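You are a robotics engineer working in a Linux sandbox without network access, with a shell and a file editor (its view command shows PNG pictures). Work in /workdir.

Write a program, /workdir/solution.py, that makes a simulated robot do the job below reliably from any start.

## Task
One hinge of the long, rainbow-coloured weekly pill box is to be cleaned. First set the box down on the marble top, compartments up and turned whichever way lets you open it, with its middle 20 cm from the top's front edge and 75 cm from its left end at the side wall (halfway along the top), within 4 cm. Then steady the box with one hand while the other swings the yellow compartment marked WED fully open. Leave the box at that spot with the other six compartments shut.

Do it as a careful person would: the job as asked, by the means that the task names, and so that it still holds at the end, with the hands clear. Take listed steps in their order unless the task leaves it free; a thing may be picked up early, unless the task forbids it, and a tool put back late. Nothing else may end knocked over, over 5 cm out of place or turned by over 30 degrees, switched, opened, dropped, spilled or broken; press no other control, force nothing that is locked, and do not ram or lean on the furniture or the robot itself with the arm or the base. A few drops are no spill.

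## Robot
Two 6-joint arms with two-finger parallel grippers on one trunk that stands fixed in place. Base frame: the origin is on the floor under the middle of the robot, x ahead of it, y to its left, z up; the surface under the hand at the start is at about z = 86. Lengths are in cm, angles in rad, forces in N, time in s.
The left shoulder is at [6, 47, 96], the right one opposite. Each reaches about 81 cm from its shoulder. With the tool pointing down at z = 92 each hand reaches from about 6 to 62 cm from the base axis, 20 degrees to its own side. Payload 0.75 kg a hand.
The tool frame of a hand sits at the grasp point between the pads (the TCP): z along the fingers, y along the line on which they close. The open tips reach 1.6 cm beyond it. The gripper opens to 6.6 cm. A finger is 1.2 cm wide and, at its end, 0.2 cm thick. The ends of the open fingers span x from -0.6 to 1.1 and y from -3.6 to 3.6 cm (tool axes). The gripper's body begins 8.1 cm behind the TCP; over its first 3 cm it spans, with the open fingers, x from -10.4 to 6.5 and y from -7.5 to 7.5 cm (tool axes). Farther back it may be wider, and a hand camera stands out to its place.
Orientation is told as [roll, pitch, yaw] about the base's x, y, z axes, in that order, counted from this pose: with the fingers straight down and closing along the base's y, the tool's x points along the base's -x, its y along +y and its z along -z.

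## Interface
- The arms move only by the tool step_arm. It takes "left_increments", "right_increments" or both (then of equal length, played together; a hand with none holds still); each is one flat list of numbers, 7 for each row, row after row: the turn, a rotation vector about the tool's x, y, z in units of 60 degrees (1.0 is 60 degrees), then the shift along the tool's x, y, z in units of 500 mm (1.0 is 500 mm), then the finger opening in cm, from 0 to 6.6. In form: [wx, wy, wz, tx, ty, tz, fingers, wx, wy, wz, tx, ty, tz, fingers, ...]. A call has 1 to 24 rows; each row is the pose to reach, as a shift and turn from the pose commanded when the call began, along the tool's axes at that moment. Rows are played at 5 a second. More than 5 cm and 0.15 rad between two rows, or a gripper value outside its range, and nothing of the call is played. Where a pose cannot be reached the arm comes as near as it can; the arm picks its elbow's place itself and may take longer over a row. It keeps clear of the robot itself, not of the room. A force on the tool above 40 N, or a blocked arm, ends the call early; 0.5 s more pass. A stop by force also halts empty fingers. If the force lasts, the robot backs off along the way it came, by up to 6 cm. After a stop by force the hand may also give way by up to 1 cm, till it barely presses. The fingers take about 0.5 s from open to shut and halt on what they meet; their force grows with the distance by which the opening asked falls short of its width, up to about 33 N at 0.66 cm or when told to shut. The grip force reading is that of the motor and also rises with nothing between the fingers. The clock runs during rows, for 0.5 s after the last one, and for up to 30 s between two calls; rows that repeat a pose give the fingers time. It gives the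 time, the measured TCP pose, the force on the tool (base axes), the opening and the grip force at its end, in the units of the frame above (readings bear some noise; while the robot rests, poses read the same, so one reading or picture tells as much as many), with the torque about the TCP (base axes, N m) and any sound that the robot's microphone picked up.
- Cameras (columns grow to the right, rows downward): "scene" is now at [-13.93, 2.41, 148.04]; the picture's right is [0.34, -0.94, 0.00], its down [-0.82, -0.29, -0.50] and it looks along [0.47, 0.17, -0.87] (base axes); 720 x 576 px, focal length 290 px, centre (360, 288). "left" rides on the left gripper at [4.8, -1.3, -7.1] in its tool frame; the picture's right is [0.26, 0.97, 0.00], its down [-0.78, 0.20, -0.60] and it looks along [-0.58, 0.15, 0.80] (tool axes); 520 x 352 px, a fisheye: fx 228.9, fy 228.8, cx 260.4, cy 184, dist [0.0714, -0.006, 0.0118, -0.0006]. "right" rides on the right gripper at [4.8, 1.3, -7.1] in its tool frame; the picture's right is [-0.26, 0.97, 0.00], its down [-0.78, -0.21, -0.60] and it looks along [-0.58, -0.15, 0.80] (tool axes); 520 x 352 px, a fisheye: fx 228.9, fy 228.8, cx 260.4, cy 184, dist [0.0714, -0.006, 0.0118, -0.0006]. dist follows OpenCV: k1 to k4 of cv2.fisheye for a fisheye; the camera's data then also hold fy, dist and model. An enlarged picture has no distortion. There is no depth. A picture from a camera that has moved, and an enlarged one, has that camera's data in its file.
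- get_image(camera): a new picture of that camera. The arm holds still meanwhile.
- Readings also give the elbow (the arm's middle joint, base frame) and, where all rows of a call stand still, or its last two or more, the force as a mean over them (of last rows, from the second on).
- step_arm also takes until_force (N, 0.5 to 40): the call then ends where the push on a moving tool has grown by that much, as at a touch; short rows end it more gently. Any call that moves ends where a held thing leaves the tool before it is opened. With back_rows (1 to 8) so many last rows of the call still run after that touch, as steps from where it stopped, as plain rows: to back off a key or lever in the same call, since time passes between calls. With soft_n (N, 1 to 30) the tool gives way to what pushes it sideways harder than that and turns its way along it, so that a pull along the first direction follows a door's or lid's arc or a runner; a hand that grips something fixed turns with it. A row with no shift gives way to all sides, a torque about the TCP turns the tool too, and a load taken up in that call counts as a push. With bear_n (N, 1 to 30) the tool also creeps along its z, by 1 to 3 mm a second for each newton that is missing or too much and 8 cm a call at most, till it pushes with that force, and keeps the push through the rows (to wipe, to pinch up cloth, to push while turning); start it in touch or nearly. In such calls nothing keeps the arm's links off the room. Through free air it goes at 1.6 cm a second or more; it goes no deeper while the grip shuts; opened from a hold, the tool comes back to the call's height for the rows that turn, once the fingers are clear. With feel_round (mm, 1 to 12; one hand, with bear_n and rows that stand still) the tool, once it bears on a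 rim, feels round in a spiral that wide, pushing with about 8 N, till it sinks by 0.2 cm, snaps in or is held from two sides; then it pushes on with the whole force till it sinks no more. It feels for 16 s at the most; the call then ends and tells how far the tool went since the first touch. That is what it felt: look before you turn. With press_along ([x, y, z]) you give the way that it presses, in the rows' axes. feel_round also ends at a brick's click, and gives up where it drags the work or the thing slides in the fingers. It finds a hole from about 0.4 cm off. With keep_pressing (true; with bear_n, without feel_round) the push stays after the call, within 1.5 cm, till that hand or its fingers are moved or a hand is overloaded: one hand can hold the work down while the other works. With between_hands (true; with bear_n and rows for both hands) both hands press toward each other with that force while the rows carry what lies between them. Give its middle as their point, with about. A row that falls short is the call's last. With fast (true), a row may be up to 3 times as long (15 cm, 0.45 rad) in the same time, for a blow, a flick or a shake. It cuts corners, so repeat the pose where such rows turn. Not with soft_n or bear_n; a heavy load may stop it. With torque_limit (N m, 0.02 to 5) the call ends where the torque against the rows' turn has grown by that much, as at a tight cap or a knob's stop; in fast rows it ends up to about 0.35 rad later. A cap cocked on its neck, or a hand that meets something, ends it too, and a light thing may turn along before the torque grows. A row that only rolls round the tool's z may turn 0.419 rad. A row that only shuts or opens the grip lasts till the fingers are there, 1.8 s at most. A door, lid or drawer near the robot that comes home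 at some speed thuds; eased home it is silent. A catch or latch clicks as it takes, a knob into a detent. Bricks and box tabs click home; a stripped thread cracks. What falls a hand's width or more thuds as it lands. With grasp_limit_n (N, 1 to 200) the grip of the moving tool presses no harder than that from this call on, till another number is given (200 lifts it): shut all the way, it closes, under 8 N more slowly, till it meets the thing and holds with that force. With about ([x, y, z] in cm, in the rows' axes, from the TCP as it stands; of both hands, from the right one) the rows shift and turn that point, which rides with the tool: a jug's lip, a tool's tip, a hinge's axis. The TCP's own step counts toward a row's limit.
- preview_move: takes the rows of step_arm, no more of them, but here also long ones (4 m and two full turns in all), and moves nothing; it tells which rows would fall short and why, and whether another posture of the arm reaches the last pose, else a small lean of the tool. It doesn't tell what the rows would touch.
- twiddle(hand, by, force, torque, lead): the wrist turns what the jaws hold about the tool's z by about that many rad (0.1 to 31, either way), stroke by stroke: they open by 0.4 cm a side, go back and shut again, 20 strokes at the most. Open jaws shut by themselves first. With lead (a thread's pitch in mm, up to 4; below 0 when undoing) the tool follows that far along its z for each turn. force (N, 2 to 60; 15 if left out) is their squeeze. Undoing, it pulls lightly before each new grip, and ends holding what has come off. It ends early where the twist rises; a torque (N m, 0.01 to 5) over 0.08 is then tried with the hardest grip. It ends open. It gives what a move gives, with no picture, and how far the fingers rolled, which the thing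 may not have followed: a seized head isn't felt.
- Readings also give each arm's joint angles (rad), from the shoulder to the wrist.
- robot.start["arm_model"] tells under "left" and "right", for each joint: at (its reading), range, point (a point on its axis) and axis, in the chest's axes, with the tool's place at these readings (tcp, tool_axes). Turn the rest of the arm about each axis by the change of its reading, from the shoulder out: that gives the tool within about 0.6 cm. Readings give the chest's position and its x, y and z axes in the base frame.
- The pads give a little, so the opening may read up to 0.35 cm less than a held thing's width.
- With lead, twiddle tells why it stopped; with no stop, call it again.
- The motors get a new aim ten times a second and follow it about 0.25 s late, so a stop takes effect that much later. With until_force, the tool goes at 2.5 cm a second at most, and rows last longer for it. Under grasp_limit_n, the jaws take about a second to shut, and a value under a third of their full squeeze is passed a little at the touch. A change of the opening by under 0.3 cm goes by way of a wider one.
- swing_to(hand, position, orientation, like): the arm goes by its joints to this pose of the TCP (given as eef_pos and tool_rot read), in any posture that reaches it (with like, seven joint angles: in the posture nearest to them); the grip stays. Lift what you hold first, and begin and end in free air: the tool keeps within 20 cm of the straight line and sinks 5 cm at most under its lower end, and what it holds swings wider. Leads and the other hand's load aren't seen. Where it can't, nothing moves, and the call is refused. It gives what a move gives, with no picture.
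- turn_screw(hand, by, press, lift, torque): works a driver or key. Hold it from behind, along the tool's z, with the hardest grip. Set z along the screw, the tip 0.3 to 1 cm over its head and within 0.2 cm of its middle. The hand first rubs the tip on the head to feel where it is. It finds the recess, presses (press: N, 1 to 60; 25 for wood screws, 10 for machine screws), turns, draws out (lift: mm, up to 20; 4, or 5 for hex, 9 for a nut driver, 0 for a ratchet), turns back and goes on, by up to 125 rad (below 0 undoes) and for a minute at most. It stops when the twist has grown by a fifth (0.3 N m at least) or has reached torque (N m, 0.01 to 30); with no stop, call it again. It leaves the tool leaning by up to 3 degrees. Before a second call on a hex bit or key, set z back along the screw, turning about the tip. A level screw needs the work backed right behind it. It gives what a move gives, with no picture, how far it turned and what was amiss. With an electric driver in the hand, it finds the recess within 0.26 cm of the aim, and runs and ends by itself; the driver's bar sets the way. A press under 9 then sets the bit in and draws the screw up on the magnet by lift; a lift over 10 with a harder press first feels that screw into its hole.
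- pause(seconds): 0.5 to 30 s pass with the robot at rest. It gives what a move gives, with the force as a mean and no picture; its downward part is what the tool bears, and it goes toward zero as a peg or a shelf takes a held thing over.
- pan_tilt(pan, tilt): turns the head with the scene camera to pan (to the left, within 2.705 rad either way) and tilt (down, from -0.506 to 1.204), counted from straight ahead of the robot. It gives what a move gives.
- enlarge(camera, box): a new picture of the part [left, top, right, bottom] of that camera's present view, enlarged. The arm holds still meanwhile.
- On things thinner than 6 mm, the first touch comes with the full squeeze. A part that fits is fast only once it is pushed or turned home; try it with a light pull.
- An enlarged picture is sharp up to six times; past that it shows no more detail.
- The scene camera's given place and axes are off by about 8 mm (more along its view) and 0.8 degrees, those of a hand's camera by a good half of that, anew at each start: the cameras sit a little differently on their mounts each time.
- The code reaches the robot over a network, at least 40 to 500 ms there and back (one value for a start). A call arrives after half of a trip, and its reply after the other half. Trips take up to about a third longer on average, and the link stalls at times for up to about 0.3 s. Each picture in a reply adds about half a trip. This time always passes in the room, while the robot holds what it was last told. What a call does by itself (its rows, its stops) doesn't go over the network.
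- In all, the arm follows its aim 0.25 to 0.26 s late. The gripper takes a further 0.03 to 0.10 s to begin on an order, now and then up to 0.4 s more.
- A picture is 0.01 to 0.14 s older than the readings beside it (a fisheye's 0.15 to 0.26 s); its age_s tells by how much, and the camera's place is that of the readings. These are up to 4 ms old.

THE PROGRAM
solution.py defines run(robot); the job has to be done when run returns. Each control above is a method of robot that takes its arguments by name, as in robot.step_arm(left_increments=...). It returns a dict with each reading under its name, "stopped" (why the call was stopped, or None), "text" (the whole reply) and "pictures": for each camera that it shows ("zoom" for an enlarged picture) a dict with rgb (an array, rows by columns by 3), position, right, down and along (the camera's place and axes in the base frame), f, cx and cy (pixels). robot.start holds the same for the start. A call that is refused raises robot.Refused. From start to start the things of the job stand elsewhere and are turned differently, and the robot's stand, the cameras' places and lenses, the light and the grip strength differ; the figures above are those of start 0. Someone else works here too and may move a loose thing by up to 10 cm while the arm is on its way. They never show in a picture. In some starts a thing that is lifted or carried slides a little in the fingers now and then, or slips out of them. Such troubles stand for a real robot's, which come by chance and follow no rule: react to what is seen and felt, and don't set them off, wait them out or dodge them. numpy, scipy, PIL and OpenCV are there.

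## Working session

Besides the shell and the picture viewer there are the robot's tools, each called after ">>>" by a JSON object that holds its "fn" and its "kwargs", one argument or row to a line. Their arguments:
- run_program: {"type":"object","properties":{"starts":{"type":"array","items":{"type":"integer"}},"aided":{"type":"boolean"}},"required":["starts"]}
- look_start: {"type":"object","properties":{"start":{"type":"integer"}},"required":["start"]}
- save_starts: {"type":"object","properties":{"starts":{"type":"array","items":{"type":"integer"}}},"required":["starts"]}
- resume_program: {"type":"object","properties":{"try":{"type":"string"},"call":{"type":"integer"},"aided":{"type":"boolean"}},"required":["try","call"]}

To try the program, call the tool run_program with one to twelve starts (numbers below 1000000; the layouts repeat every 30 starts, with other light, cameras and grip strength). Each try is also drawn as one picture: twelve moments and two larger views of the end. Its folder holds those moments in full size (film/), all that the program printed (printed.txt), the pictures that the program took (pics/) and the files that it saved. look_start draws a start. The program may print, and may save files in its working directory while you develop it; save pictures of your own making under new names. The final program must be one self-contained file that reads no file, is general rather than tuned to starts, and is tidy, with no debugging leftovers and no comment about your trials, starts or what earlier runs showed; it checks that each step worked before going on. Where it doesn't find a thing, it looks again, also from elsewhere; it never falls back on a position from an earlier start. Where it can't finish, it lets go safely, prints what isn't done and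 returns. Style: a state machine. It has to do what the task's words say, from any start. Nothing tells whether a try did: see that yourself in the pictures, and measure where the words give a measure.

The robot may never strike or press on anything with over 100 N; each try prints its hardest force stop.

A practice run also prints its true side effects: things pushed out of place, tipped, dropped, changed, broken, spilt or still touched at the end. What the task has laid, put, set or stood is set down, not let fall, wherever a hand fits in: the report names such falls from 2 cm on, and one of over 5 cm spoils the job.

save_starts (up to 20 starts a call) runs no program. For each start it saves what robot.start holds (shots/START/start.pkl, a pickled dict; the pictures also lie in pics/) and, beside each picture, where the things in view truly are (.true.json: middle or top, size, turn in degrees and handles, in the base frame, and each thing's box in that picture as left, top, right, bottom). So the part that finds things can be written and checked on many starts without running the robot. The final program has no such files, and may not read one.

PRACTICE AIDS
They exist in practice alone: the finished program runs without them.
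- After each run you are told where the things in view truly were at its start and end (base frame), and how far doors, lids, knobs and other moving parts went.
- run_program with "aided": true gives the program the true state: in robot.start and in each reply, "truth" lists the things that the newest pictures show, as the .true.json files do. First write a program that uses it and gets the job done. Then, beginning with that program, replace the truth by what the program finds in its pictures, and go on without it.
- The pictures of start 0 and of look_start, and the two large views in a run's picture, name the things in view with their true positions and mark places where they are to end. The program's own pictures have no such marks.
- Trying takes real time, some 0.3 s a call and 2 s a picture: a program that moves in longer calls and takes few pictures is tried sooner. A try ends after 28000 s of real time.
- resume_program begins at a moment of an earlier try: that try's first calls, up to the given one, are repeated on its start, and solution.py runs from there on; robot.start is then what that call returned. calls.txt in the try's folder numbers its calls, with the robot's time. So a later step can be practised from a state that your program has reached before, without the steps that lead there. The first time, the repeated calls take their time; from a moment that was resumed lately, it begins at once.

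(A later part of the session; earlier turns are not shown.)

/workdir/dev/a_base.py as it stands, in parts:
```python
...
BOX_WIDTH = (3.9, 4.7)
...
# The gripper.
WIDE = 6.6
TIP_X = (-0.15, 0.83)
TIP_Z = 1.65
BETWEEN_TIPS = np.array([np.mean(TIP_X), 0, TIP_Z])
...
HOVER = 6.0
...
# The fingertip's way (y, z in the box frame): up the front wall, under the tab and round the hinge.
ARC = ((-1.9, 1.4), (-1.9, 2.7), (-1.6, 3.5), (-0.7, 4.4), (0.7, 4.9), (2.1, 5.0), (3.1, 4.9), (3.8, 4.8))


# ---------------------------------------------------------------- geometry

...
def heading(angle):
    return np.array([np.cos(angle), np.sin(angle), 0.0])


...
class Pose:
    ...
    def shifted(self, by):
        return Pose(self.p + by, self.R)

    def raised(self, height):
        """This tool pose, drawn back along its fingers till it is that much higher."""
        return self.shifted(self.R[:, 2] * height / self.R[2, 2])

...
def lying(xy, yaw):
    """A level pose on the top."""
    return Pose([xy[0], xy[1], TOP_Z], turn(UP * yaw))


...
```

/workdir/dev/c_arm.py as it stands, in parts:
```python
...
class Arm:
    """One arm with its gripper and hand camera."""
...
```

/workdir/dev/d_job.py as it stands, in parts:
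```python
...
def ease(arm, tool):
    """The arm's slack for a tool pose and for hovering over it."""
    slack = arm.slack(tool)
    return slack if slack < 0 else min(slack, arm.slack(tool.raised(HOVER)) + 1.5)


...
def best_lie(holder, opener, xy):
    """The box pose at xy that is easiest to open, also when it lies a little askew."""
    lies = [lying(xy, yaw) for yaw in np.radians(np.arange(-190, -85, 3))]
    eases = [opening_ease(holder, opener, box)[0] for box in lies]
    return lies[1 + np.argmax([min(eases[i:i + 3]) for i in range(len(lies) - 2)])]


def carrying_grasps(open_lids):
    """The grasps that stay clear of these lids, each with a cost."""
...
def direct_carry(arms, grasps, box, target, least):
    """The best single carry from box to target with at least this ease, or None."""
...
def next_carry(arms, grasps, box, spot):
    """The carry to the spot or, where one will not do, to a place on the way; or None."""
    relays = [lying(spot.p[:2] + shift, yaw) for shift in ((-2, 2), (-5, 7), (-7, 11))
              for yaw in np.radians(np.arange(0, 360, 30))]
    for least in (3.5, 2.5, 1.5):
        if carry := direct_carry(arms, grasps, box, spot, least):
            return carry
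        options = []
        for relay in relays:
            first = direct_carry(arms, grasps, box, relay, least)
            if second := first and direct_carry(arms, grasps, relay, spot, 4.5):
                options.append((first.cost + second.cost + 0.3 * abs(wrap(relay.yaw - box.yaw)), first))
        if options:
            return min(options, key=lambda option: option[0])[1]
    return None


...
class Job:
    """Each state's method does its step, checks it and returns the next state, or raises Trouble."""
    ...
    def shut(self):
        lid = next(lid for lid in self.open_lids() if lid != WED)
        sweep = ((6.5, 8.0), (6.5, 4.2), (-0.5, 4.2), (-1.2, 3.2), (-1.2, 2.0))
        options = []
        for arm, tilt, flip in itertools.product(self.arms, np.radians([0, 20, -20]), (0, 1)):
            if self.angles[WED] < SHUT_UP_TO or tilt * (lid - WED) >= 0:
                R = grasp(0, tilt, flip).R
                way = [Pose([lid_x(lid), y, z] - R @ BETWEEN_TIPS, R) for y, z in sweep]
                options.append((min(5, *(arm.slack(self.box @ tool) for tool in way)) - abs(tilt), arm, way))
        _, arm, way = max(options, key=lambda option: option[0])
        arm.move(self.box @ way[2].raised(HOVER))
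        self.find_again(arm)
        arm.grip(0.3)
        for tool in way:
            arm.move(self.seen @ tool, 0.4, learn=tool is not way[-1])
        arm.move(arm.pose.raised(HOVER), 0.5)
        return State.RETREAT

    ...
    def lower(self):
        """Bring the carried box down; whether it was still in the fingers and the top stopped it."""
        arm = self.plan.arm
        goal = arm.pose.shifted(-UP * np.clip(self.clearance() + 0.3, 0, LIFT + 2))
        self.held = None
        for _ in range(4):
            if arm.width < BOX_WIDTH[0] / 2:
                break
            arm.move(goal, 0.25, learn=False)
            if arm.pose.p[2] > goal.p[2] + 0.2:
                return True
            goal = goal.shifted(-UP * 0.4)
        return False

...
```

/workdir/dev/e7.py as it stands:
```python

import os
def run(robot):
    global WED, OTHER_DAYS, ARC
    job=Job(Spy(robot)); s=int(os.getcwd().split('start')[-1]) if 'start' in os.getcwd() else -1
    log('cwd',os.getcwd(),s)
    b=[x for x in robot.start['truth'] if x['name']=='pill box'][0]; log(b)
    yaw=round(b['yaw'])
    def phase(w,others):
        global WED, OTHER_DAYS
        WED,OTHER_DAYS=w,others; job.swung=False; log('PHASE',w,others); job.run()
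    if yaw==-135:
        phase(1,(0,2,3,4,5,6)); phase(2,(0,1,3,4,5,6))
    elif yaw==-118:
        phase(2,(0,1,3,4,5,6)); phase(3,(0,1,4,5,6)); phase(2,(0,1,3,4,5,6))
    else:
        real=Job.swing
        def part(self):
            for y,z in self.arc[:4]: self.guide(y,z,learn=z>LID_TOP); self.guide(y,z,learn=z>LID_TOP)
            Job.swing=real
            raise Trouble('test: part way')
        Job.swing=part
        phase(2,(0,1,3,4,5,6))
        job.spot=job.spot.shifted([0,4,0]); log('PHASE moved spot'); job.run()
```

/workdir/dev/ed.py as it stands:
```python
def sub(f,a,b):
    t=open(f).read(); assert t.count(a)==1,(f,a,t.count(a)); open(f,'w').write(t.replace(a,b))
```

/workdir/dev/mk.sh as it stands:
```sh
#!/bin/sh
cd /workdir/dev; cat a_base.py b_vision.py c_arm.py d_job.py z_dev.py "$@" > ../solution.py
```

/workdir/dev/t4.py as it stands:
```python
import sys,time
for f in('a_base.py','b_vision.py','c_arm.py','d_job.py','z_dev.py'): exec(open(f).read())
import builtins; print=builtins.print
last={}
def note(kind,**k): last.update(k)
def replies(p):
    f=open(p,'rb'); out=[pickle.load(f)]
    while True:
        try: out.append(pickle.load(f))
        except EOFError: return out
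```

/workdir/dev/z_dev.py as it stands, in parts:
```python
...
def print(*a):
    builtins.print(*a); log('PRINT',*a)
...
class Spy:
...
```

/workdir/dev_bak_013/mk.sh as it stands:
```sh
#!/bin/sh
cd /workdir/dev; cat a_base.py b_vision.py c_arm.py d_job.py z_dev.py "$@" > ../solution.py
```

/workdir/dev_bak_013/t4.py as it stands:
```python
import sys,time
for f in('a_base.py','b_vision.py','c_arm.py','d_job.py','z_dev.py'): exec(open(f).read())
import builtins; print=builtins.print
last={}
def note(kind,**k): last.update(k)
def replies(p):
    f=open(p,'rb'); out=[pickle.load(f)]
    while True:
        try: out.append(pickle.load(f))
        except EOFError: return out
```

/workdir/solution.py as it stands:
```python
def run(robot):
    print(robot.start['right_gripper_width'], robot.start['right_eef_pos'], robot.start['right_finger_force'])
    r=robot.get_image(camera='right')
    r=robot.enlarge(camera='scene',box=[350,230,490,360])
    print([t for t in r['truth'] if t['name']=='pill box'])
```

```bash
cd /workdir; wc -l solution.py; ls runs | tail -6; ls runs/015_start10/film; grep -n "swung\|sweep" dev/d_job.py; sed -n '/1.6 cm apart/,/STATE PICK/p' runs/015_start10/log.txt | grep -v follow | cut -c1-170
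```

```text
5 solution.py
014_start18
014_start19
015_start10
015_start12
015_start14
016_start10
00_0s.png
01_12s.png
02_45s.png
03_69s.png
04_94s.png
05_126s.png
06_158s.png
07_189s.png
08_228s.png
09_282s.png
10_343s.png
11_401s.png
130:        self.swung = False     # whether the last swing took the lid all the way to its stop
182:        is_open = self.angles[WED] > OPEN_FROM + (-0.14 if self.swung else 0.07)
251:        self.swung = False
263:        self.swung = tip is not None and max(bearing(*tip[1:]), angle or 0) > OPEN_FROM
264:        if not self.swung:
270:        sweep = ((6.5, 8.0), (6.5, 4.2), (-0.5, 4.2), (-1.2, 3.2), (-1.2, 2.0))
275:                way = [Pose([lid_x(lid), y, z] - R @ BETWEEN_TIPS, R) for y, z in sweep]
PRINT Could not carry the box: the right fingers stand 1.6 cm apart and not on the box
STATE RETREAT
  [135] play right t=278.1 p [42.05 -7.66 91.69] F 15 w 1.52 13.6 slack 10.1 b 1.03 dj 0.00  
  [136] play right t=279.9 p [42.32 -7.98 91.27] F 6 w 6.58 0.0 slack 10.1 b 1.03 dj -0.00  
  [137] play right t=282.3 p [40.34 -8.39 96.86] F 10 w 6.58 0.0 slack 9.7 b 1.16 dj -0.00  
  [138] play right t=286.1 p [ 27.04 -27.   106.12] F 16 w 6.58 0.0 slack 11.0 b 1.55 dj -0.00  
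STATE INSPECT
  [141] fit [42.57 -8.25 85.88] [  -0.8    0.2 -149. ] share 0.98 013456 ([42.3, -8.3, 87.1], -150.0, 0) 
  [141] angle lid=0 area=4.95 angle=0.5
  [141] angle lid=1 area=7.98 angle=0.5
  [141] angle lid=2 area=5.34 angle=0.5
  [141] angle lid=3 area=8.37 angle=0.5
  [141] angle lid=4 area=8.56 angle=0.5
  [141] angle lid=5 area=8.49 angle=0.5
  [141] angle lid=6 area=8.55 angle=0.5
  [141] inspect miss=1.16 angles=[0.5 0.5 0.5 0.5 0.5 0.5 0.5] slack=2.98 tilt=52.0
STATE PICK
```

View /workdir/runs/015_start10/film.png

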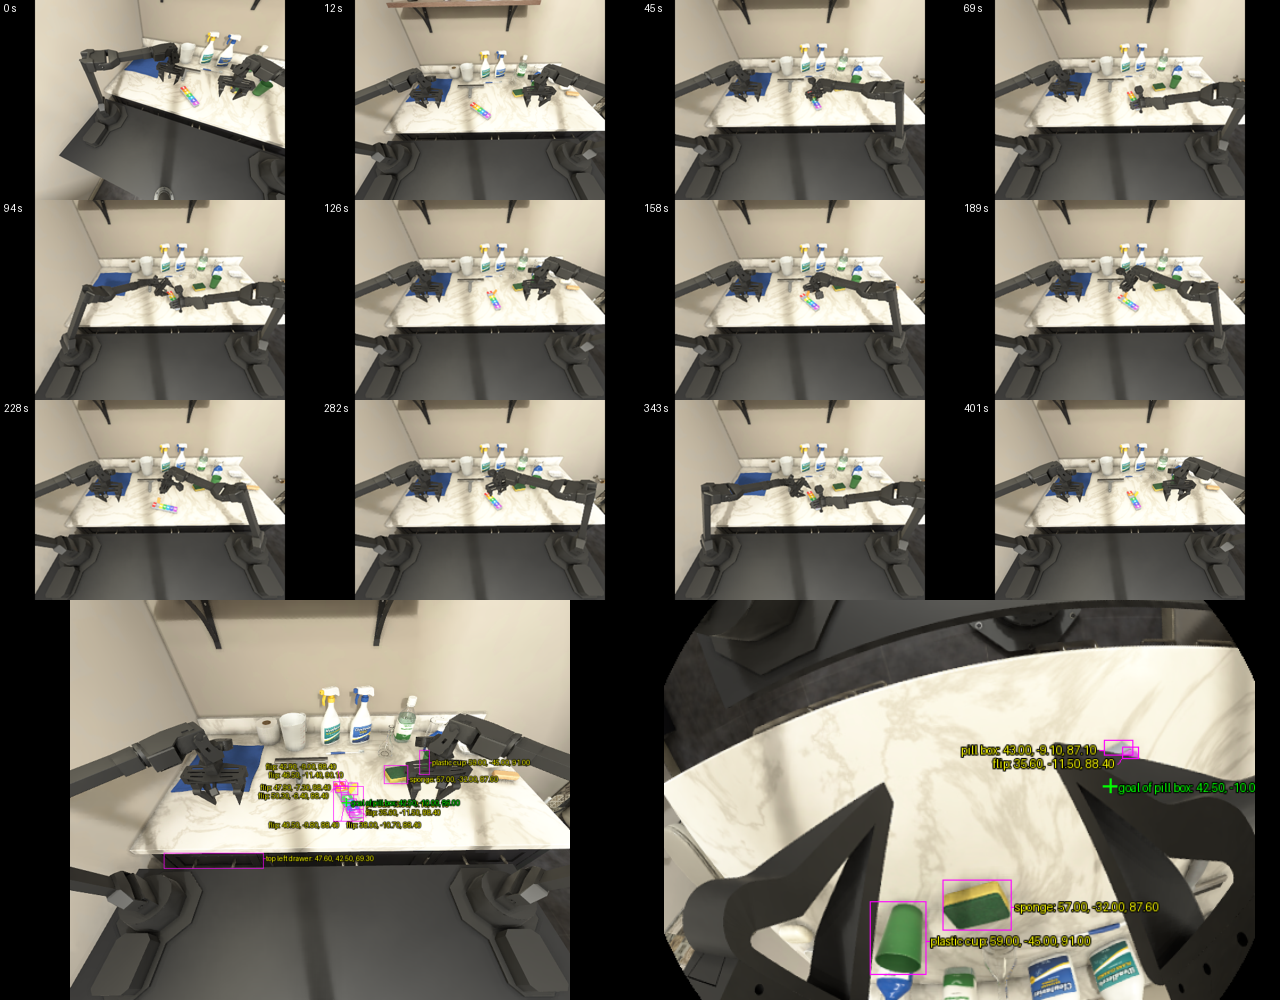

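```bash
cd /workdir/dev; python3 - <<'E'
from ed import sub
f='d_job.py'
sub(f,'''        sweep = ((6.5, 8.0), (6.5, 4.2), (-0.5, 4.2), (-1.2, 3.2), (-1.2, 2.0))
''','')
sub(f,'for y, z in sweep]','for y, z in ARC_BACK]')
sub(f,'way[2].raised(HOVER))','way[-3].raised(HOVER))')
sub(f,'if arm.width < BOX_WIDTH[0] / 2:','if arm.width < EMPTY_UP_TO:')
sub(f,'''"""Bring the carried box down; whether it was still in the fingers and the top stopped it."""''','''"""Bring down what is still in the fingers; whether the top stopped it."""''')
sub('a_base.py','''(3.1, 4.9), (3.8, 4.8))
''','''(3.1, 4.9), (3.8, 4.8))
# The shut fingertips' way: down behind an open lid, over with it and onto its catch.
ARC_BACK = ((6.5, 8.0), (6.3, 4.7), (5.3, 5.0), (3.7, 5.8), (1.7, 5.7), (0.5, 5.2), (-0.7, 4.2), (-1.2, 3.0), (-1.2, 2.0))
''')
sub('a_base.py','''WIDE = 6.6
''','''WIDE = 6.6
EMPTY_UP_TO = 0.6
''')
E
sh mk.sh e7.py; python3 -c "import ast;ast.parse(open('/workdir/solution.py').read())"
```

```text
(no output)
```

>>> {"fn": "run_program", "kwargs": {
  "starts": [10,14],
  "aided": true
}}

```text
start 10: the program ran to its end; ended at 255 s after 135 calls; force stops 0; side effects: none; picture: runs/017_start10/film.png
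truly, at the start (base frame, cm): pill box middle [38.4, 1.4, 87.1], turned -135.0 degrees; marble top top [58.5, -10.0, 86.0], turned -90.0 degrees; flip middle [40.2, 3.3, 88.4], turned to -0.0 degrees (shut 0.0, open 125.0); flip middle [32.9, -4.1, 88.4], turned to -0.0 degrees (shut 0.0, open 125.0); flip middle [42.0, 5.2, 88.4], turned to -0.0 degrees (shut 0.0, open 125.0); flip middle [43.8, 7.0, 88.4], turned to -0.0 degrees (shut 0.0, open 125.0); flip middle [34.7, -2.2, 88.4], turned to -0.0 degrees (shut 0.0, open 125.0); flip middle [38.3, 1.5, 88.4], turned to -0.0 degrees (shut 0.0, open 125.0); flip middle [36.5, -0.4, 88.4], turned to -0.0 degrees (shut 0.0, open 125.0); sponge middle [57.0, -32.0, 87.6]; squeegee middle [62.0, 10.0, 87.2], turned -90.0 degrees; plastic cup middle [59.0, -45.0, 91.0], turned -90.0 degrees
truly, at the end (base frame, cm): pill box middle [43.1, -9.0, 87.1], turned -161.0 degrees; marble top top [58.5, -10.0, 86.0], turned -90.0 degrees; flip middle [46.6, -11.4, 90.1], turned to 124.9 degrees (shut 0.0, open 125.0); flip middle [35.7, -11.4, 88.4], turned to -0.0 degrees (shut 0.0, open 125.0); flip middle [38.1, -10.6, 88.4], turned to -0.0 degrees (shut 0.0, open 125.0); flip middle [40.6, -9.8, 88.4], turned to -0.0 degrees (shut 0.0, open 125.0); flip middle [43.1, -8.9, 88.4], turned to -0.0 degrees (shut 0.0, open 125.0); flip middle [48.0, -7.3, 88.4], turned to -0.0 degrees (shut 0.0, open 125.0); sponge middle [57.0, -32.0, 87.6]; flip middle [50.4, -6.4, 88.4], turned to -0.0 degrees (shut 0.0, open 125.0); plastic cup middle [59.0, -45.0, 91.0], turned -90.0 degrees; top left drawer middle [47.6, 42.5, 69.3], slid to -0.0 (shut 0.0, open 42.0)
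truly, parts that move: flip turns from 0 (shut) to 125 (open) degrees: -0 at the start, -0 to -0 on the way, -0 at the end; flip turns from 0 (shut) to 125 (open) degrees: -0 at the start, -0 to -0 on the way, -0 at the end; flip turns from 0 (shut) to 125 (open) degrees: -0 at the start, -0 to -0 on the way, -0 at the end; flip turns from 0 (shut) to 125 (open) degrees: -0 at the start, -0 to -0 on the way, -0 at the end; flip turns from 0 (shut) to 125 (open) degrees: -0 at the start, -0 to -0 on the way, -0 at the end; flip turns from 0 (shut) to 125 (open) degrees: -0 at the start, -0 to -0 on the way, -0 at the end; flip turns from 0 (shut) to 125 (open) degrees: -0 at the start, -0 to -0 on the way, -0 at the end; top left drawer slides from 0 (shut) to 420 (open) mm: -0 at the start, -0 to -0 on the way, -0 at the end
The box lies on its spot with WED fully open and the other lids shut.
The box lies on its spot with WED fully open and the other lids shut.

start 14: the program ran to its end; ended at 249 s after 132 calls; force stops 0; side effects: none; picture: runs/017_start14/film.png
truly, at the start (base frame, cm): pill box middle [43.9, 3.4, 87.1], turned -118.0 degrees; marble top top [63.5, -10.0, 86.0], turned -90.0 degrees; flip middle [45.0, 5.7, 88.4], turned to -0.0 degrees (shut 0.0, open 125.0); flip middle [40.2, -3.5, 88.4], turned to -0.0 degrees (shut 0.0, open 125.0); flip middle [41.4, -1.2, 88.4], turned to -0.0 degrees (shut 0.0, open 125.0); flip middle [42.6, 1.1, 88.4], turned to -0.0 degrees (shut 0.0, open 125.0); flip middle [43.8, 3.4, 88.4], turned to -0.0 degrees (shut 0.0, open 125.0); flip middle [46.2, 8.0, 88.4], turned to -0.0 degrees (shut 0.0, open 125.0); flip middle [47.4, 10.4, 88.4], turned to -0.0 degrees (shut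 0.0, open 125.0)
truly, at the end (base frame, cm): pill box middle [47.3, -8.9, 87.1], turned -126.0 degrees; marble top top [63.5, -10.0, 86.0], turned -90.0 degrees; flip middle [51.6, -8.8, 90.1], turned to 125.0 degrees (shut 0.0, open 125.0); flip middle [42.6, -15.2, 88.4], turned to -0.0 degrees (shut 0.0, open 125.0); flip middle [44.1, -13.1, 88.4], turned to -0.0 degrees (shut 0.0, open 125.0); flip middle [45.6, -11.0, 88.4], turned to -0.0 degrees (shut 0.0, open 125.0); flip middle [47.2, -8.9, 88.4], turned to -0.0 degrees (shut 0.0, open 125.0); flip middle [50.3, -4.7, 88.4], turned to -0.0 degrees (shut 0.0, open 125.0); flip middle [51.8, -2.6, 88.4], turned to -0.0 degrees (shut 0.0, open 125.0); sponge middle [62.0, -32.0, 87.6]; plastic cup middle [64.0, -45.0, 91.0], turned -90.0 degrees
truly, parts that move: flip turns from 0 (shut) to 125 (open) degrees: -0 at the start, -0 to -0 on the way, -0 at the end; flip turns from 0 (shut) to 125 (open) degrees: -0 at the start, -0 to -0 on the way, -0 at the end; flip turns from 0 (shut) to 125 (open) degrees: -0 at the start, -0 to -0 on the way, -0 at the end; flip turns from 0 (shut) to 125 (open) degrees: -0 at the start, -0 to -0 on the way, -0 at the end; flip turns from 0 (shut) to 125 (open) degrees: -0 at the start, -0 to -0 on the way, -0 at the end; flip turns from 0 (shut) to 125 (open) degrees: -0 at the start, -0 to -0 on the way, -0 at the end; flip turns from 0 (shut) to 125 (open) degrees: -0 at the start, -0 to -0 on the way, -0 at the end; left cupboard door turns from 0 (shut) to 105 (open) degrees: 0 at the start, 0 to 0 on the way, 0 at the end
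The box lies on its spot with WED fully open and the other lids shut.
The box lies on its spot with WED fully open and the other lids shut.
The box lies on its spot with WED fully open and the other lids shut.
```

```bash
cd /workdir/runs; for s in 10 14; do echo == $s; grep -E "PHASE|STATE (SHUT|PICK|STEADY)|inspect" 017_start$s/log.txt | cut -c1-120 | tail -8; awk '/STATE SHUT/{f=1} /STATE RETREAT/{f=0} f' 017_start$s/log.txt | grep -o " F [0-9]*" | tr '\n' ' '; echo; done; cd ../dev; cat t10.py
```

```text
== 10
STATE STEADY
  [71] inspect miss=0.51 angles=[  0.5 126.5   0.5   0.5   0.5   0.5   0.5] slack=5.42 tilt=70.0
PHASE 2 (0, 1, 3, 4, 5, 6)
  [74] inspect miss=0.51 angles=[  0.5 126.5   0.5   0.5   0.5   0.5   0.5] slack=5.14 tilt=70.0
STATE SHUT
  [95] inspect miss=0.7 angles=[0.5 0.5 0.5 0.5 0.5 0.5 0.5] slack=5.32 tilt=64.0
STATE STEADY
  [135] inspect miss=1.15 angles=[  0.5   0.5 125.    0.5   0.5   0.5   0.5] slack=5.55 tilt=70.0
 F 17  F 22  F 4  F 23  F 8  F 21  F 21  F 23  F 23  F 22  F 5  F 17  F 17 
== 14
PHASE 3 (0, 1, 4, 5, 6)
  [72] inspect miss=0.58 angles=[  0.5   0.5 123.5   0.5   0.5   0.5   0.5] slack=3.53 tilt=64.0
STATE STEADY
  [110] inspect miss=0.78 angles=[  0.5   0.5 126.5 125.    0.5   0.5   0.5] slack=3.5 tilt=64.0
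PHASE 2 (0, 1, 3, 4, 5, 6)
  [113] inspect miss=0.78 angles=[  0.5   0.5 128.  125.    0.5   0.5   0.5] slack=4.49 tilt=64.0
STATE SHUT
  [132] inspect miss=1.04 angles=[  0.5   0.5 123.5   0.5   0.5   0.5   0.5] slack=4.74 tilt=64.0
 F 20  F 3  F 24  F 7  F 26  F 25  F 24  F 24  F 23  F 8  F 9  F 10 
exec(open('t4.py').read())
import json
class R: start=pickle.load(open('../shots/0/start.pkl','rb'))
L,A=Arm(R,'left'),Arm(R,'right')
sp={}
for g in((47.5,-10),(47.5,-5),(42.5,-10),(42.5,-5),(48.5,-11),(46.5,-9),(52.5,-5),(42.5,-15),(37.5,-5),(42.5,0)):
    t0=time.time(); B=sp[g]=best_lie(A,L,g); e,t=opening_ease(A,L,B); print(g,'yaw %.0f ease %.1f tilt %.0f'%(np.degrees(B.yaw),e,np.degrees(t)),'%.1fs'%(time.time()-t0), bool(L.route(Pose(PARKS[0],TOOL_DOWN),B@hook(-6,7,t))), bool(A.route(Pose([27,-27,106],TOOL_DOWN),(B@STEADYING).raised(6))))
for i in range(20):
    th={t['name']:t for c in('left','right','scene') for t in json.load(open(f'../shots/{i}/pics/000_{c}.true.json'))['things']}
    b=lying(th['pill box']['centre'],np.radians(th['pill box']['yaw'])); top=th['marble top']['top']; S=sp[(top[0]-16,top[1])]; o=[]; t0=time.time()
    for k in range(3):
        c=next_carry((L,A),carrying_grasps([]),b,S)
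        if c is None: o.append('NONE'); break
        o.append('%s x%.1f t%.0f cost %.1f ease %.1f -> %s %.0f'%(c.arm.side,c.grasp.p[0],-np.degrees(np.arcsin(c.grasp.R[0,2])),c.cost,ease(c.arm,b@c.grasp),c.target.p[:2],np.degrees(c.target.yaw))); b=c.target
        if b is S: break
    print(i,th['pill box']['yaw'],' | '.join(o),'%.1fs'%(time.time()-t0))
```

```bash
cd /workdir/dev; cat > t13.py <<'E'
exec(open('t4.py').read())
R=replies('../runs/014_start10/replies.pkl')
class Rb: pass
rb=Rb(); rb.start=R[0]
L,Rr=Arm(rb,'left'),Arm(rb,'right')
rng=np.random.default_rng(1)
G=carrying_grasps([])
bad=0;ts=[];N=0
for sx,sy in ((42.5,-10),(47.5,-10),(42.5,-5),(47.5,-5)):
    spot=best_lie(Rr,L,(sx,sy))
    for k in range(22):
        a=rng.uniform(0,2*np.pi)
        xy=np.array([sx-5+rng.uniform(0,3.5),rng.uniform(0,9)])+10*heading(a)[:2]
        box=lying(xy,rng.uniform(-np.pi,np.pi))
        t=time.process_time(); c=next_carry((L,Rr),G,box,spot); ts.append(time.process_time()-t); N+=1
        if c is None: bad+=1; print('none',sx,sy,xy,np.degrees(box.yaw).round())
print(bad,N,np.max(ts),np.median(ts))
E
timeout 560 python3 t13.py
```

```text
none 42.5 -5 [45.45 -0.87] 47.0
none 47.5 -5 [47.92 -5.06] 22.0
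2 88 5.888871683000005 1.5372522810000007
```

```bash
cd /workdir/dev; nproc; python3 - <<'E'
from ed import sub
sub('d_job.py','direct_carry(arms, grasps, relay, spot, 4.5)','direct_carry(arms, grasps, relay, spot, least + 1)')
E
cat > t14.py <<'E'
exec(open('t4.py').read())
R=replies('../runs/014_start10/replies.pkl')
class Rb: pass
rb=Rb(); rb.start=R[0]
L,Rr=Arm(rb,'left'),Arm(rb,'right')
G=carrying_grasps([])
for sx,sy,x,y,yaw in ((42.5,-5,45.45,-.87,47),(47.5,-5,47.92,-5.06,22)):
    spot=best_lie(Rr,L,(sx,sy)); box=lying((x,y),np.radians(yaw)); print('spot yaw',np.degrees(spot.yaw))
    for arm in (L,Rr):
        print(arm.side,sorted([(round(float(ease(arm,box@g)),1),float(g.p[0]),int(np.degrees(np.arcsin(g.R[0,2]))),int(g.R[1,1])) for g,c in G])[::-1][:5])
    for k in range(4):
        c=next_carry((L,Rr),G,box,spot)
        if c is None: print('none');break
        print(c.arm.side,c.cost,c.target.p,np.degrees(c.target.yaw)); box=c.target
        if box is spot: break
E
python3 t14.py
```

```text
2
spot yaw -169.0
left [(-1.6, -2.6, -38, -1), (-1.6, -5.2, -38, -1), (-1.7, 0.0, -38, -1), (-1.8, 0.0, -28, 1), (-1.8, -2.6, -28, 1)]
right [(10.8, -2.6, 28, 1), (10.6, -5.2, 28, 1), (8.9, -5.2, 14, 1), (8.6, 2.6, 38, 1), (8.3, 0.0, 28, 1)]
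right 1.2448760330578512 [40.5 -3.  86. ] 29.999999999999996
right 1.5956076388840785 [42.5 -5.  86. ] -169.0
spot yaw -160.0
left [(-4.1, -5.2, 38, 1), (-4.2, -2.6, 38, 1), (-4.4, 0.0, 38, 1), (-4.4, -5.2, 28, -1), (-4.5, -5.2, 28, 1)]
right [(12.5, -5.2, 28, 1), (12.3, -5.2, 28, -1), (11.2, -2.6, 28, -1), (11.1, -2.6, 28, 1), (9.8, 0.0, 38, 1)]
none
```

```bash
cd /workdir/dev; python3 - <<'E'
from ed import sub
sub('d_job.py','((-2, 2), (-5, 7), (-7, 11))','((-2, 2), (-7, -3), (-5, 7), (-7, 11))')
sub('d_job.py','direct_carry(arms, grasps, relay, spot, least + 1)','direct_carry(arms, grasps, relay, spot, max(least + 1, 3.6))')
E
python3 t14.py | grep -v "\[("; cat > t13.py <<'E'
exec(open('t4.py').read())
R=replies('../runs/014_start10/replies.pkl')
class Rb: pass
rb=Rb(); rb.start=R[0]
L,Rr=Arm(rb,'left'),Arm(rb,'right')
rng=np.random.default_rng(int(sys.argv[1]))
G=carrying_grasps([])
steps=collections.Counter();ts=[];t0=time.time()
spots=[best_lie(Rr,L,s) for s in ((42.5,-10),(47.5,-10),(42.5,-5),(47.5,-5))]
while time.time()-t0<480:
    spot=spots[rng.integers(4)]
    xy=np.array([spot.p[0]-5+rng.uniform(0,3.5),rng.uniform(0,9)])+rng.choice([0,6,10])*heading(rng.uniform(0,7))[:2]
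    box=first=lying(xy,rng.uniform(-np.pi,np.pi))
    for k in range(1,6):
        t=time.process_time(); c=next_carry((L,Rr),G,box,spot); ts.append(time.process_time()-t)
        if c is None: k='none'; break
        if c.target is spot: break
        box=lying(c.target.p[:2]+rng.normal(0,.5,2),c.target.yaw+rng.normal(0,.03))
    steps[k]+=1
    if k not in(1,2): print(k,spot.p,xy,np.degrees(first.yaw).round())
print(steps,np.max(ts),np.median(ts))
E
OMP_NUM_THREADS=1 timeout 560 python3 t13.py 2 > /tmp/a.txt & OMP_NUM_THREADS=1 timeout 560 python3 t13.py 3 > /tmp/b.txt; wait; cat /tmp/a.txt /tmp/b.txt
```

```text
spot yaw -169.0
right 1.2448760330578512 [35.5 -8.  86. ] 0.0
right 0.4648760330578512 [42.5 -5.  86. ] -169.0
spot yaw -160.0
right 1.14033654683752 [40.5 -8.  86. ] -30.00000000000003
right 1.1468061386394681 [47.5 -5.  86. ] -160.0
Counter({2: 146, 1: 83}) 7.960194838000007 0.05967867500001489
Counter({2: 139, 1: 73}) 7.552470987999982 0.05847342699999558
```

```bash
cd /workdir/dev; cat > e8.py <<'E'

def run(robot):
    job=Job(Spy(robot))
    yaw=round([x for x in robot.start['truth'] if x['name']=='pill box'][0]['yaw'])
    shift={-44:(-4,9,0),9:(2.5,-3,0),-25:(5,-8,0)}[yaw]
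    real=Job.study
    def stale(self):
        Job.study=real
        box,angles=real(self); return box.shifted(shift),angles
    Job.study=stale
    job.run()
E
sh mk.sh e8.py
```

```text
(no output)
```

>>> {"fn": "run_program", "kwargs": {
  "starts": [11,15,19],
  "aided": true
}}

```text
start 11: the program ran to its end; ended at 191 s after 105 calls; force stops 0; side effects: none; picture: runs/018_start11/film.png
truly, at the start (base frame, cm): pill box middle [39.2, 0.2, 87.1], turned -44.0 degrees; marble top top [58.5, -10.0, 86.0], turned -90.0 degrees; flip middle [37.3, 1.9, 88.4], turned to -0.0 degrees (shut 0.0, open 125.0); flip middle [33.5, 5.5, 88.4], turned to -0.0 degrees (shut 0.0, open 125.0); flip middle [35.4, 3.7, 88.4], turned to -0.0 degrees (shut 0.0, open 125.0); flip middle [39.1, 0.1, 88.4], turned to -0.0 degrees (shut 0.0, open 125.0); flip middle [42.9, -3.5, 88.4], turned to -0.0 degrees (shut 0.0, open 125.0); flip middle [41.0, -1.7, 88.4], turned to -0.0 degrees (shut 0.0, open 125.0); flip middle [44.8, -5.3, 88.4], turned to -0.0 degrees (shut 0.0, open 125.0); sponge middle [57.0, -32.0, 87.6]; squeegee middle [62.0, 10.0, 87.2], turned -90.0 degrees; plastic cup middle [59.0, -45.0, 91.0], turned -90.0 degrees
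truly, at the end (base frame, cm): pill box middle [42.3, -10.0, 87.1], turned -167.0 degrees; marble top top [58.5, -10.0, 86.0], turned -90.0 degrees; flip middle [45.6, -12.7, 90.1], turned to 124.9 degrees (shut 0.0, open 125.0); flip middle [34.7, -11.7, 88.4], turned to -0.0 degrees (shut 0.0, open 125.0); flip middle [37.2, -11.1, 88.4], turned to -0.0 degrees (shut 0.0, open 125.0); flip middle [39.8, -10.5, 88.4], turned to -0.0 degrees (shut 0.0, open 125.0); flip middle [42.3, -9.9, 88.4], turned to -0.0 degrees (shut 0.0, open 125.0); flip middle [47.4, -8.6, 88.4], turned to -0.0 degrees (shut 0.0, open 125.0); flip middle [49.9, -8.0, 88.4], turned to -0.0 degrees (shut 0.0, open 125.0); sponge middle [57.0, -32.0, 87.6]; plastic cup middle [59.0, -45.0, 91.0], turned -90.0 degrees; top left drawer middle [47.6, 42.5, 69.3], slid to -0.0 (shut 0.0, open 42.0)
truly, parts that move: flip turns from 0 (shut) to 125 (open) degrees: -0 at the start, -0 to -0 on the way, -0 at the end; flip turns from 0 (shut) to 125 (open) degrees: -0 at the start, -0 to -0 on the way, -0 at the end; flip turns from 0 (shut) to 125 (open) degrees: -0 at the start, -0 to -0 on the way, -0 at the end; flip turns from 0 (shut) to 125 (open) degrees: -0 at the start, -0 to -0 on the way, -0 at the end; flip turns from 0 (shut) to 125 (open) degrees: -0 at the start, -0 to -0 on the way, -0 at the end; flip turns from 0 (shut) to 125 (open) degrees: -0 at the start, -0 to -0 on the way, -0 at the end; flip turns from 0 (shut) to 125 (open) degrees: -0 at the start, -0 to -0 on the way, -0 at the end; top left drawer slides from 0 (shut) to 420 (open) mm: -0 at the start, -0 to -0 on the way, -0 at the end
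Could not pick the box up: the box is no longer where it was
Could not carry the box: the left arm was stopped: stopped in row 6 (left hand): the held thing left the tool; the commanded pose is now the measured one
The box lies on its spot with WED fully open and the other lids shut.

start 15: the program ran to its end; ended at 196 s after 99 calls; force stops 0; side effects: none; picture: runs/018_start15/film.png
truly, at the start (base frame, cm): pill box middle [37.9, 0.5, 87.1], turned 9.0 degrees; marble top top [58.5, -10.0, 86.0], turned -90.0 degrees; flip middle [35.3, 0.0, 88.4], turned to -0.0 degrees (shut 0.0, open 125.0); flip middle [37.9, 0.4, 88.4], turned to -0.0 degrees (shut 0.0, open 125.0); flip middle [32.8, -0.4, 88.4], turned to -0.0 degrees (shut 0.0, open 125.0); flip middle [40.5, 0.8, 88.4], turned to -0.0 degrees (shut 0.0, open 125.0); flip middle [30.2, -0.8, 88.4], turned to -0.0 degrees (shut 0.0, open 125.0); flip middle [43.1, 1.2, 88.4], turned to -0.0 degrees (shut 0.0, open 125.0); flip middle [45.6, 1.6, 88.4], turned to -0.0 degrees (shut 0.0, open 125.0); sponge middle [57.0, -32.0, 87.6]; squeegee middle [62.0, 10.0, 87.2], turned -90.0 degrees; plastic cup middle [59.0, -45.0, 91.0], turned -90.0 degrees
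truly, at the end (base frame, cm): pill box middle [42.8, -9.6, 87.1], turned -162.0 degrees; marble top top [58.5, -10.0, 86.0], turned -90.0 degrees; flip middle [46.3, -12.1, 90.1], turned to 124.9 degrees (shut 0.0, open 125.0); flip middle [35.3, -11.9, 88.4], turned to -0.0 degrees (shut 0.0, open 125.0); flip middle [37.8, -11.1, 88.4], turned to -0.0 degrees (shut 0.0, open 125.0); flip middle [40.3, -10.3, 88.4], turned to -0.0 degrees (shut 0.0, open 125.0); flip middle [42.8, -9.5, 88.4], turned to -0.0 degrees (shut 0.0, open 125.0); flip middle [47.7, -8.0, 88.4], turned to -0.0 degrees (shut 0.0, open 125.0); flip middle [50.2, -7.2, 88.4], turned to -0.0 degrees (shut 0.0, open 125.0); sponge middle [57.0, -32.0, 87.6]; plastic cup middle [59.0, -45.0, 91.0], turned -90.0 degrees; top left drawer middle [47.6, 42.5, 69.3], slid to -0.0 (shut 0.0, open 42.0)
truly, parts that move: flip turns from 0 (shut) to 125 (open) degrees: -0 at the start, -0 to -0 on the way, -0 at the end; flip turns from 0 (shut) to 125 (open) degrees: -0 at the start, -0 to -0 on the way, -0 at the end; flip turns from 0 (shut) to 125 (open) degrees: -0 at the start, -0 to -0 on the way, -0 at the end; flip turns from 0 (shut) to 125 (open) degrees: -0 at the start, -0 to -0 on the way, -0 at the end; flip turns from 0 (shut) to 125 (open) degrees: -0 at the start, -0 to -0 on the way, -0 at the end; flip turns from 0 (shut) to 125 (open) degrees: -0 at the start, -0 to -0 on the way, -0 at the end; flip turns from 0 (shut) to 125 (open) degrees: -0 at the start, -0 to -0 on the way, -0 at the end; left cupboard door turns from 0 (shut) to 105 (open) degrees: 0 at the start, 0 to 0 on the way, 0 at the end
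The box lies on its spot with WED fully open and the other lids shut.

start 19: the program ran to its end; ended at 219 s after 96 calls; force stops 0; side effects: none; picture: runs/018_start19/film.png
truly, at the start (base frame, cm): pill box middle [42.7, 6.1, 87.1], turned -25.0 degrees; marble top top [63.5, -10.0, 86.0], turned -90.0 degrees; flip middle [40.3, 7.1, 88.4], turned to -0.0 degrees (shut 0.0, open 125.0); flip middle [35.6, 9.3, 88.4], turned to -0.0 degrees (shut 0.0, open 125.0); flip middle [38.0, 8.2, 88.4], turned to -0.0 degrees (shut 0.0, open 125.0); flip middle [42.7, 6.0, 88.4], turned to -0.0 degrees (shut 0.0, open 125.0); flip middle [45.0, 4.9, 88.4], turned to -0.0 degrees (shut 0.0, open 125.0); flip middle [47.4, 3.8, 88.4], turned to -0.0 degrees (shut 0.0, open 125.0); flip middle [49.7, 2.7, 88.4], turned to -0.0 degrees (shut 0.0, open 125.0); squeegee middle [67.0, 10.0, 87.2], turned -90.0 degrees; top left drawer middle [52.6, 42.5, 69.3], slid to -0.0 (shut 0.0, open 42.0)
truly, at the end (base frame, cm): pill box middle [47.3, -9.5, 87.1], turned -126.0 degrees; marble top top [63.5, -10.0, 86.0], turned -90.0 degrees; flip middle [51.6, -9.4, 90.1], turned to 124.9 degrees (shut 0.0, open 125.0); flip middle [42.7, -15.8, 88.4], turned to -0.0 degrees (shut 0.0, open 125.0); flip middle [44.2, -13.6, 88.4], turned to -0.0 degrees (shut 0.0, open 125.0); flip middle [45.7, -11.5, 88.4], turned to -0.0 degrees (shut 0.0, open 125.0); flip middle [47.2, -9.4, 88.4], turned to -0.0 degrees (shut 0.0, open 125.0); flip middle [50.3, -5.2, 88.4], turned to -0.0 degrees (shut 0.0, open 125.0); flip middle [51.8, -3.1, 88.4], turned to -0.0 degrees (shut 0.0, open 125.0); sponge middle [62.0, -32.0, 87.6]; plastic cup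 middle [64.0, -45.0, 91.0], turned -90.0 degrees
truly, parts that move: flip turns from 0 (shut) to 125 (open) degrees: -0 at the start, -0 to -0 on the way, -0 at the end; flip turns from 0 (shut) to 125 (open) degrees: -0 at the start, -0 to -0 on the way, -0 at the end; flip turns from 0 (shut) to 125 (open) degrees: -0 at the start, -0 to -0 on the way, -0 at the end; flip turns from 0 (shut) to 125 (open) degrees: -0 at the start, -0 to -0 on the way, -0 at the end; flip turns from 0 (shut) to 125 (open) degrees: -0 at the start, -0 to -0 on the way, -0 at the end; flip turns from 0 (shut) to 125 (open) degrees: -0 at the start, -0 to -0 on the way, -0 at the end; flip turns from 0 (shut) to 125 (open) degrees: -0 at the start, -0 to -0 on the way, -0 at the end; top left drawer slides from 0 (shut) to 420 (open) mm: -0 at the start, -0 to -0 on the way, -0 at the end
Could not pick the box up: the box is no longer where it was
The box lies on its spot with WED fully open and the other lids shut.
```

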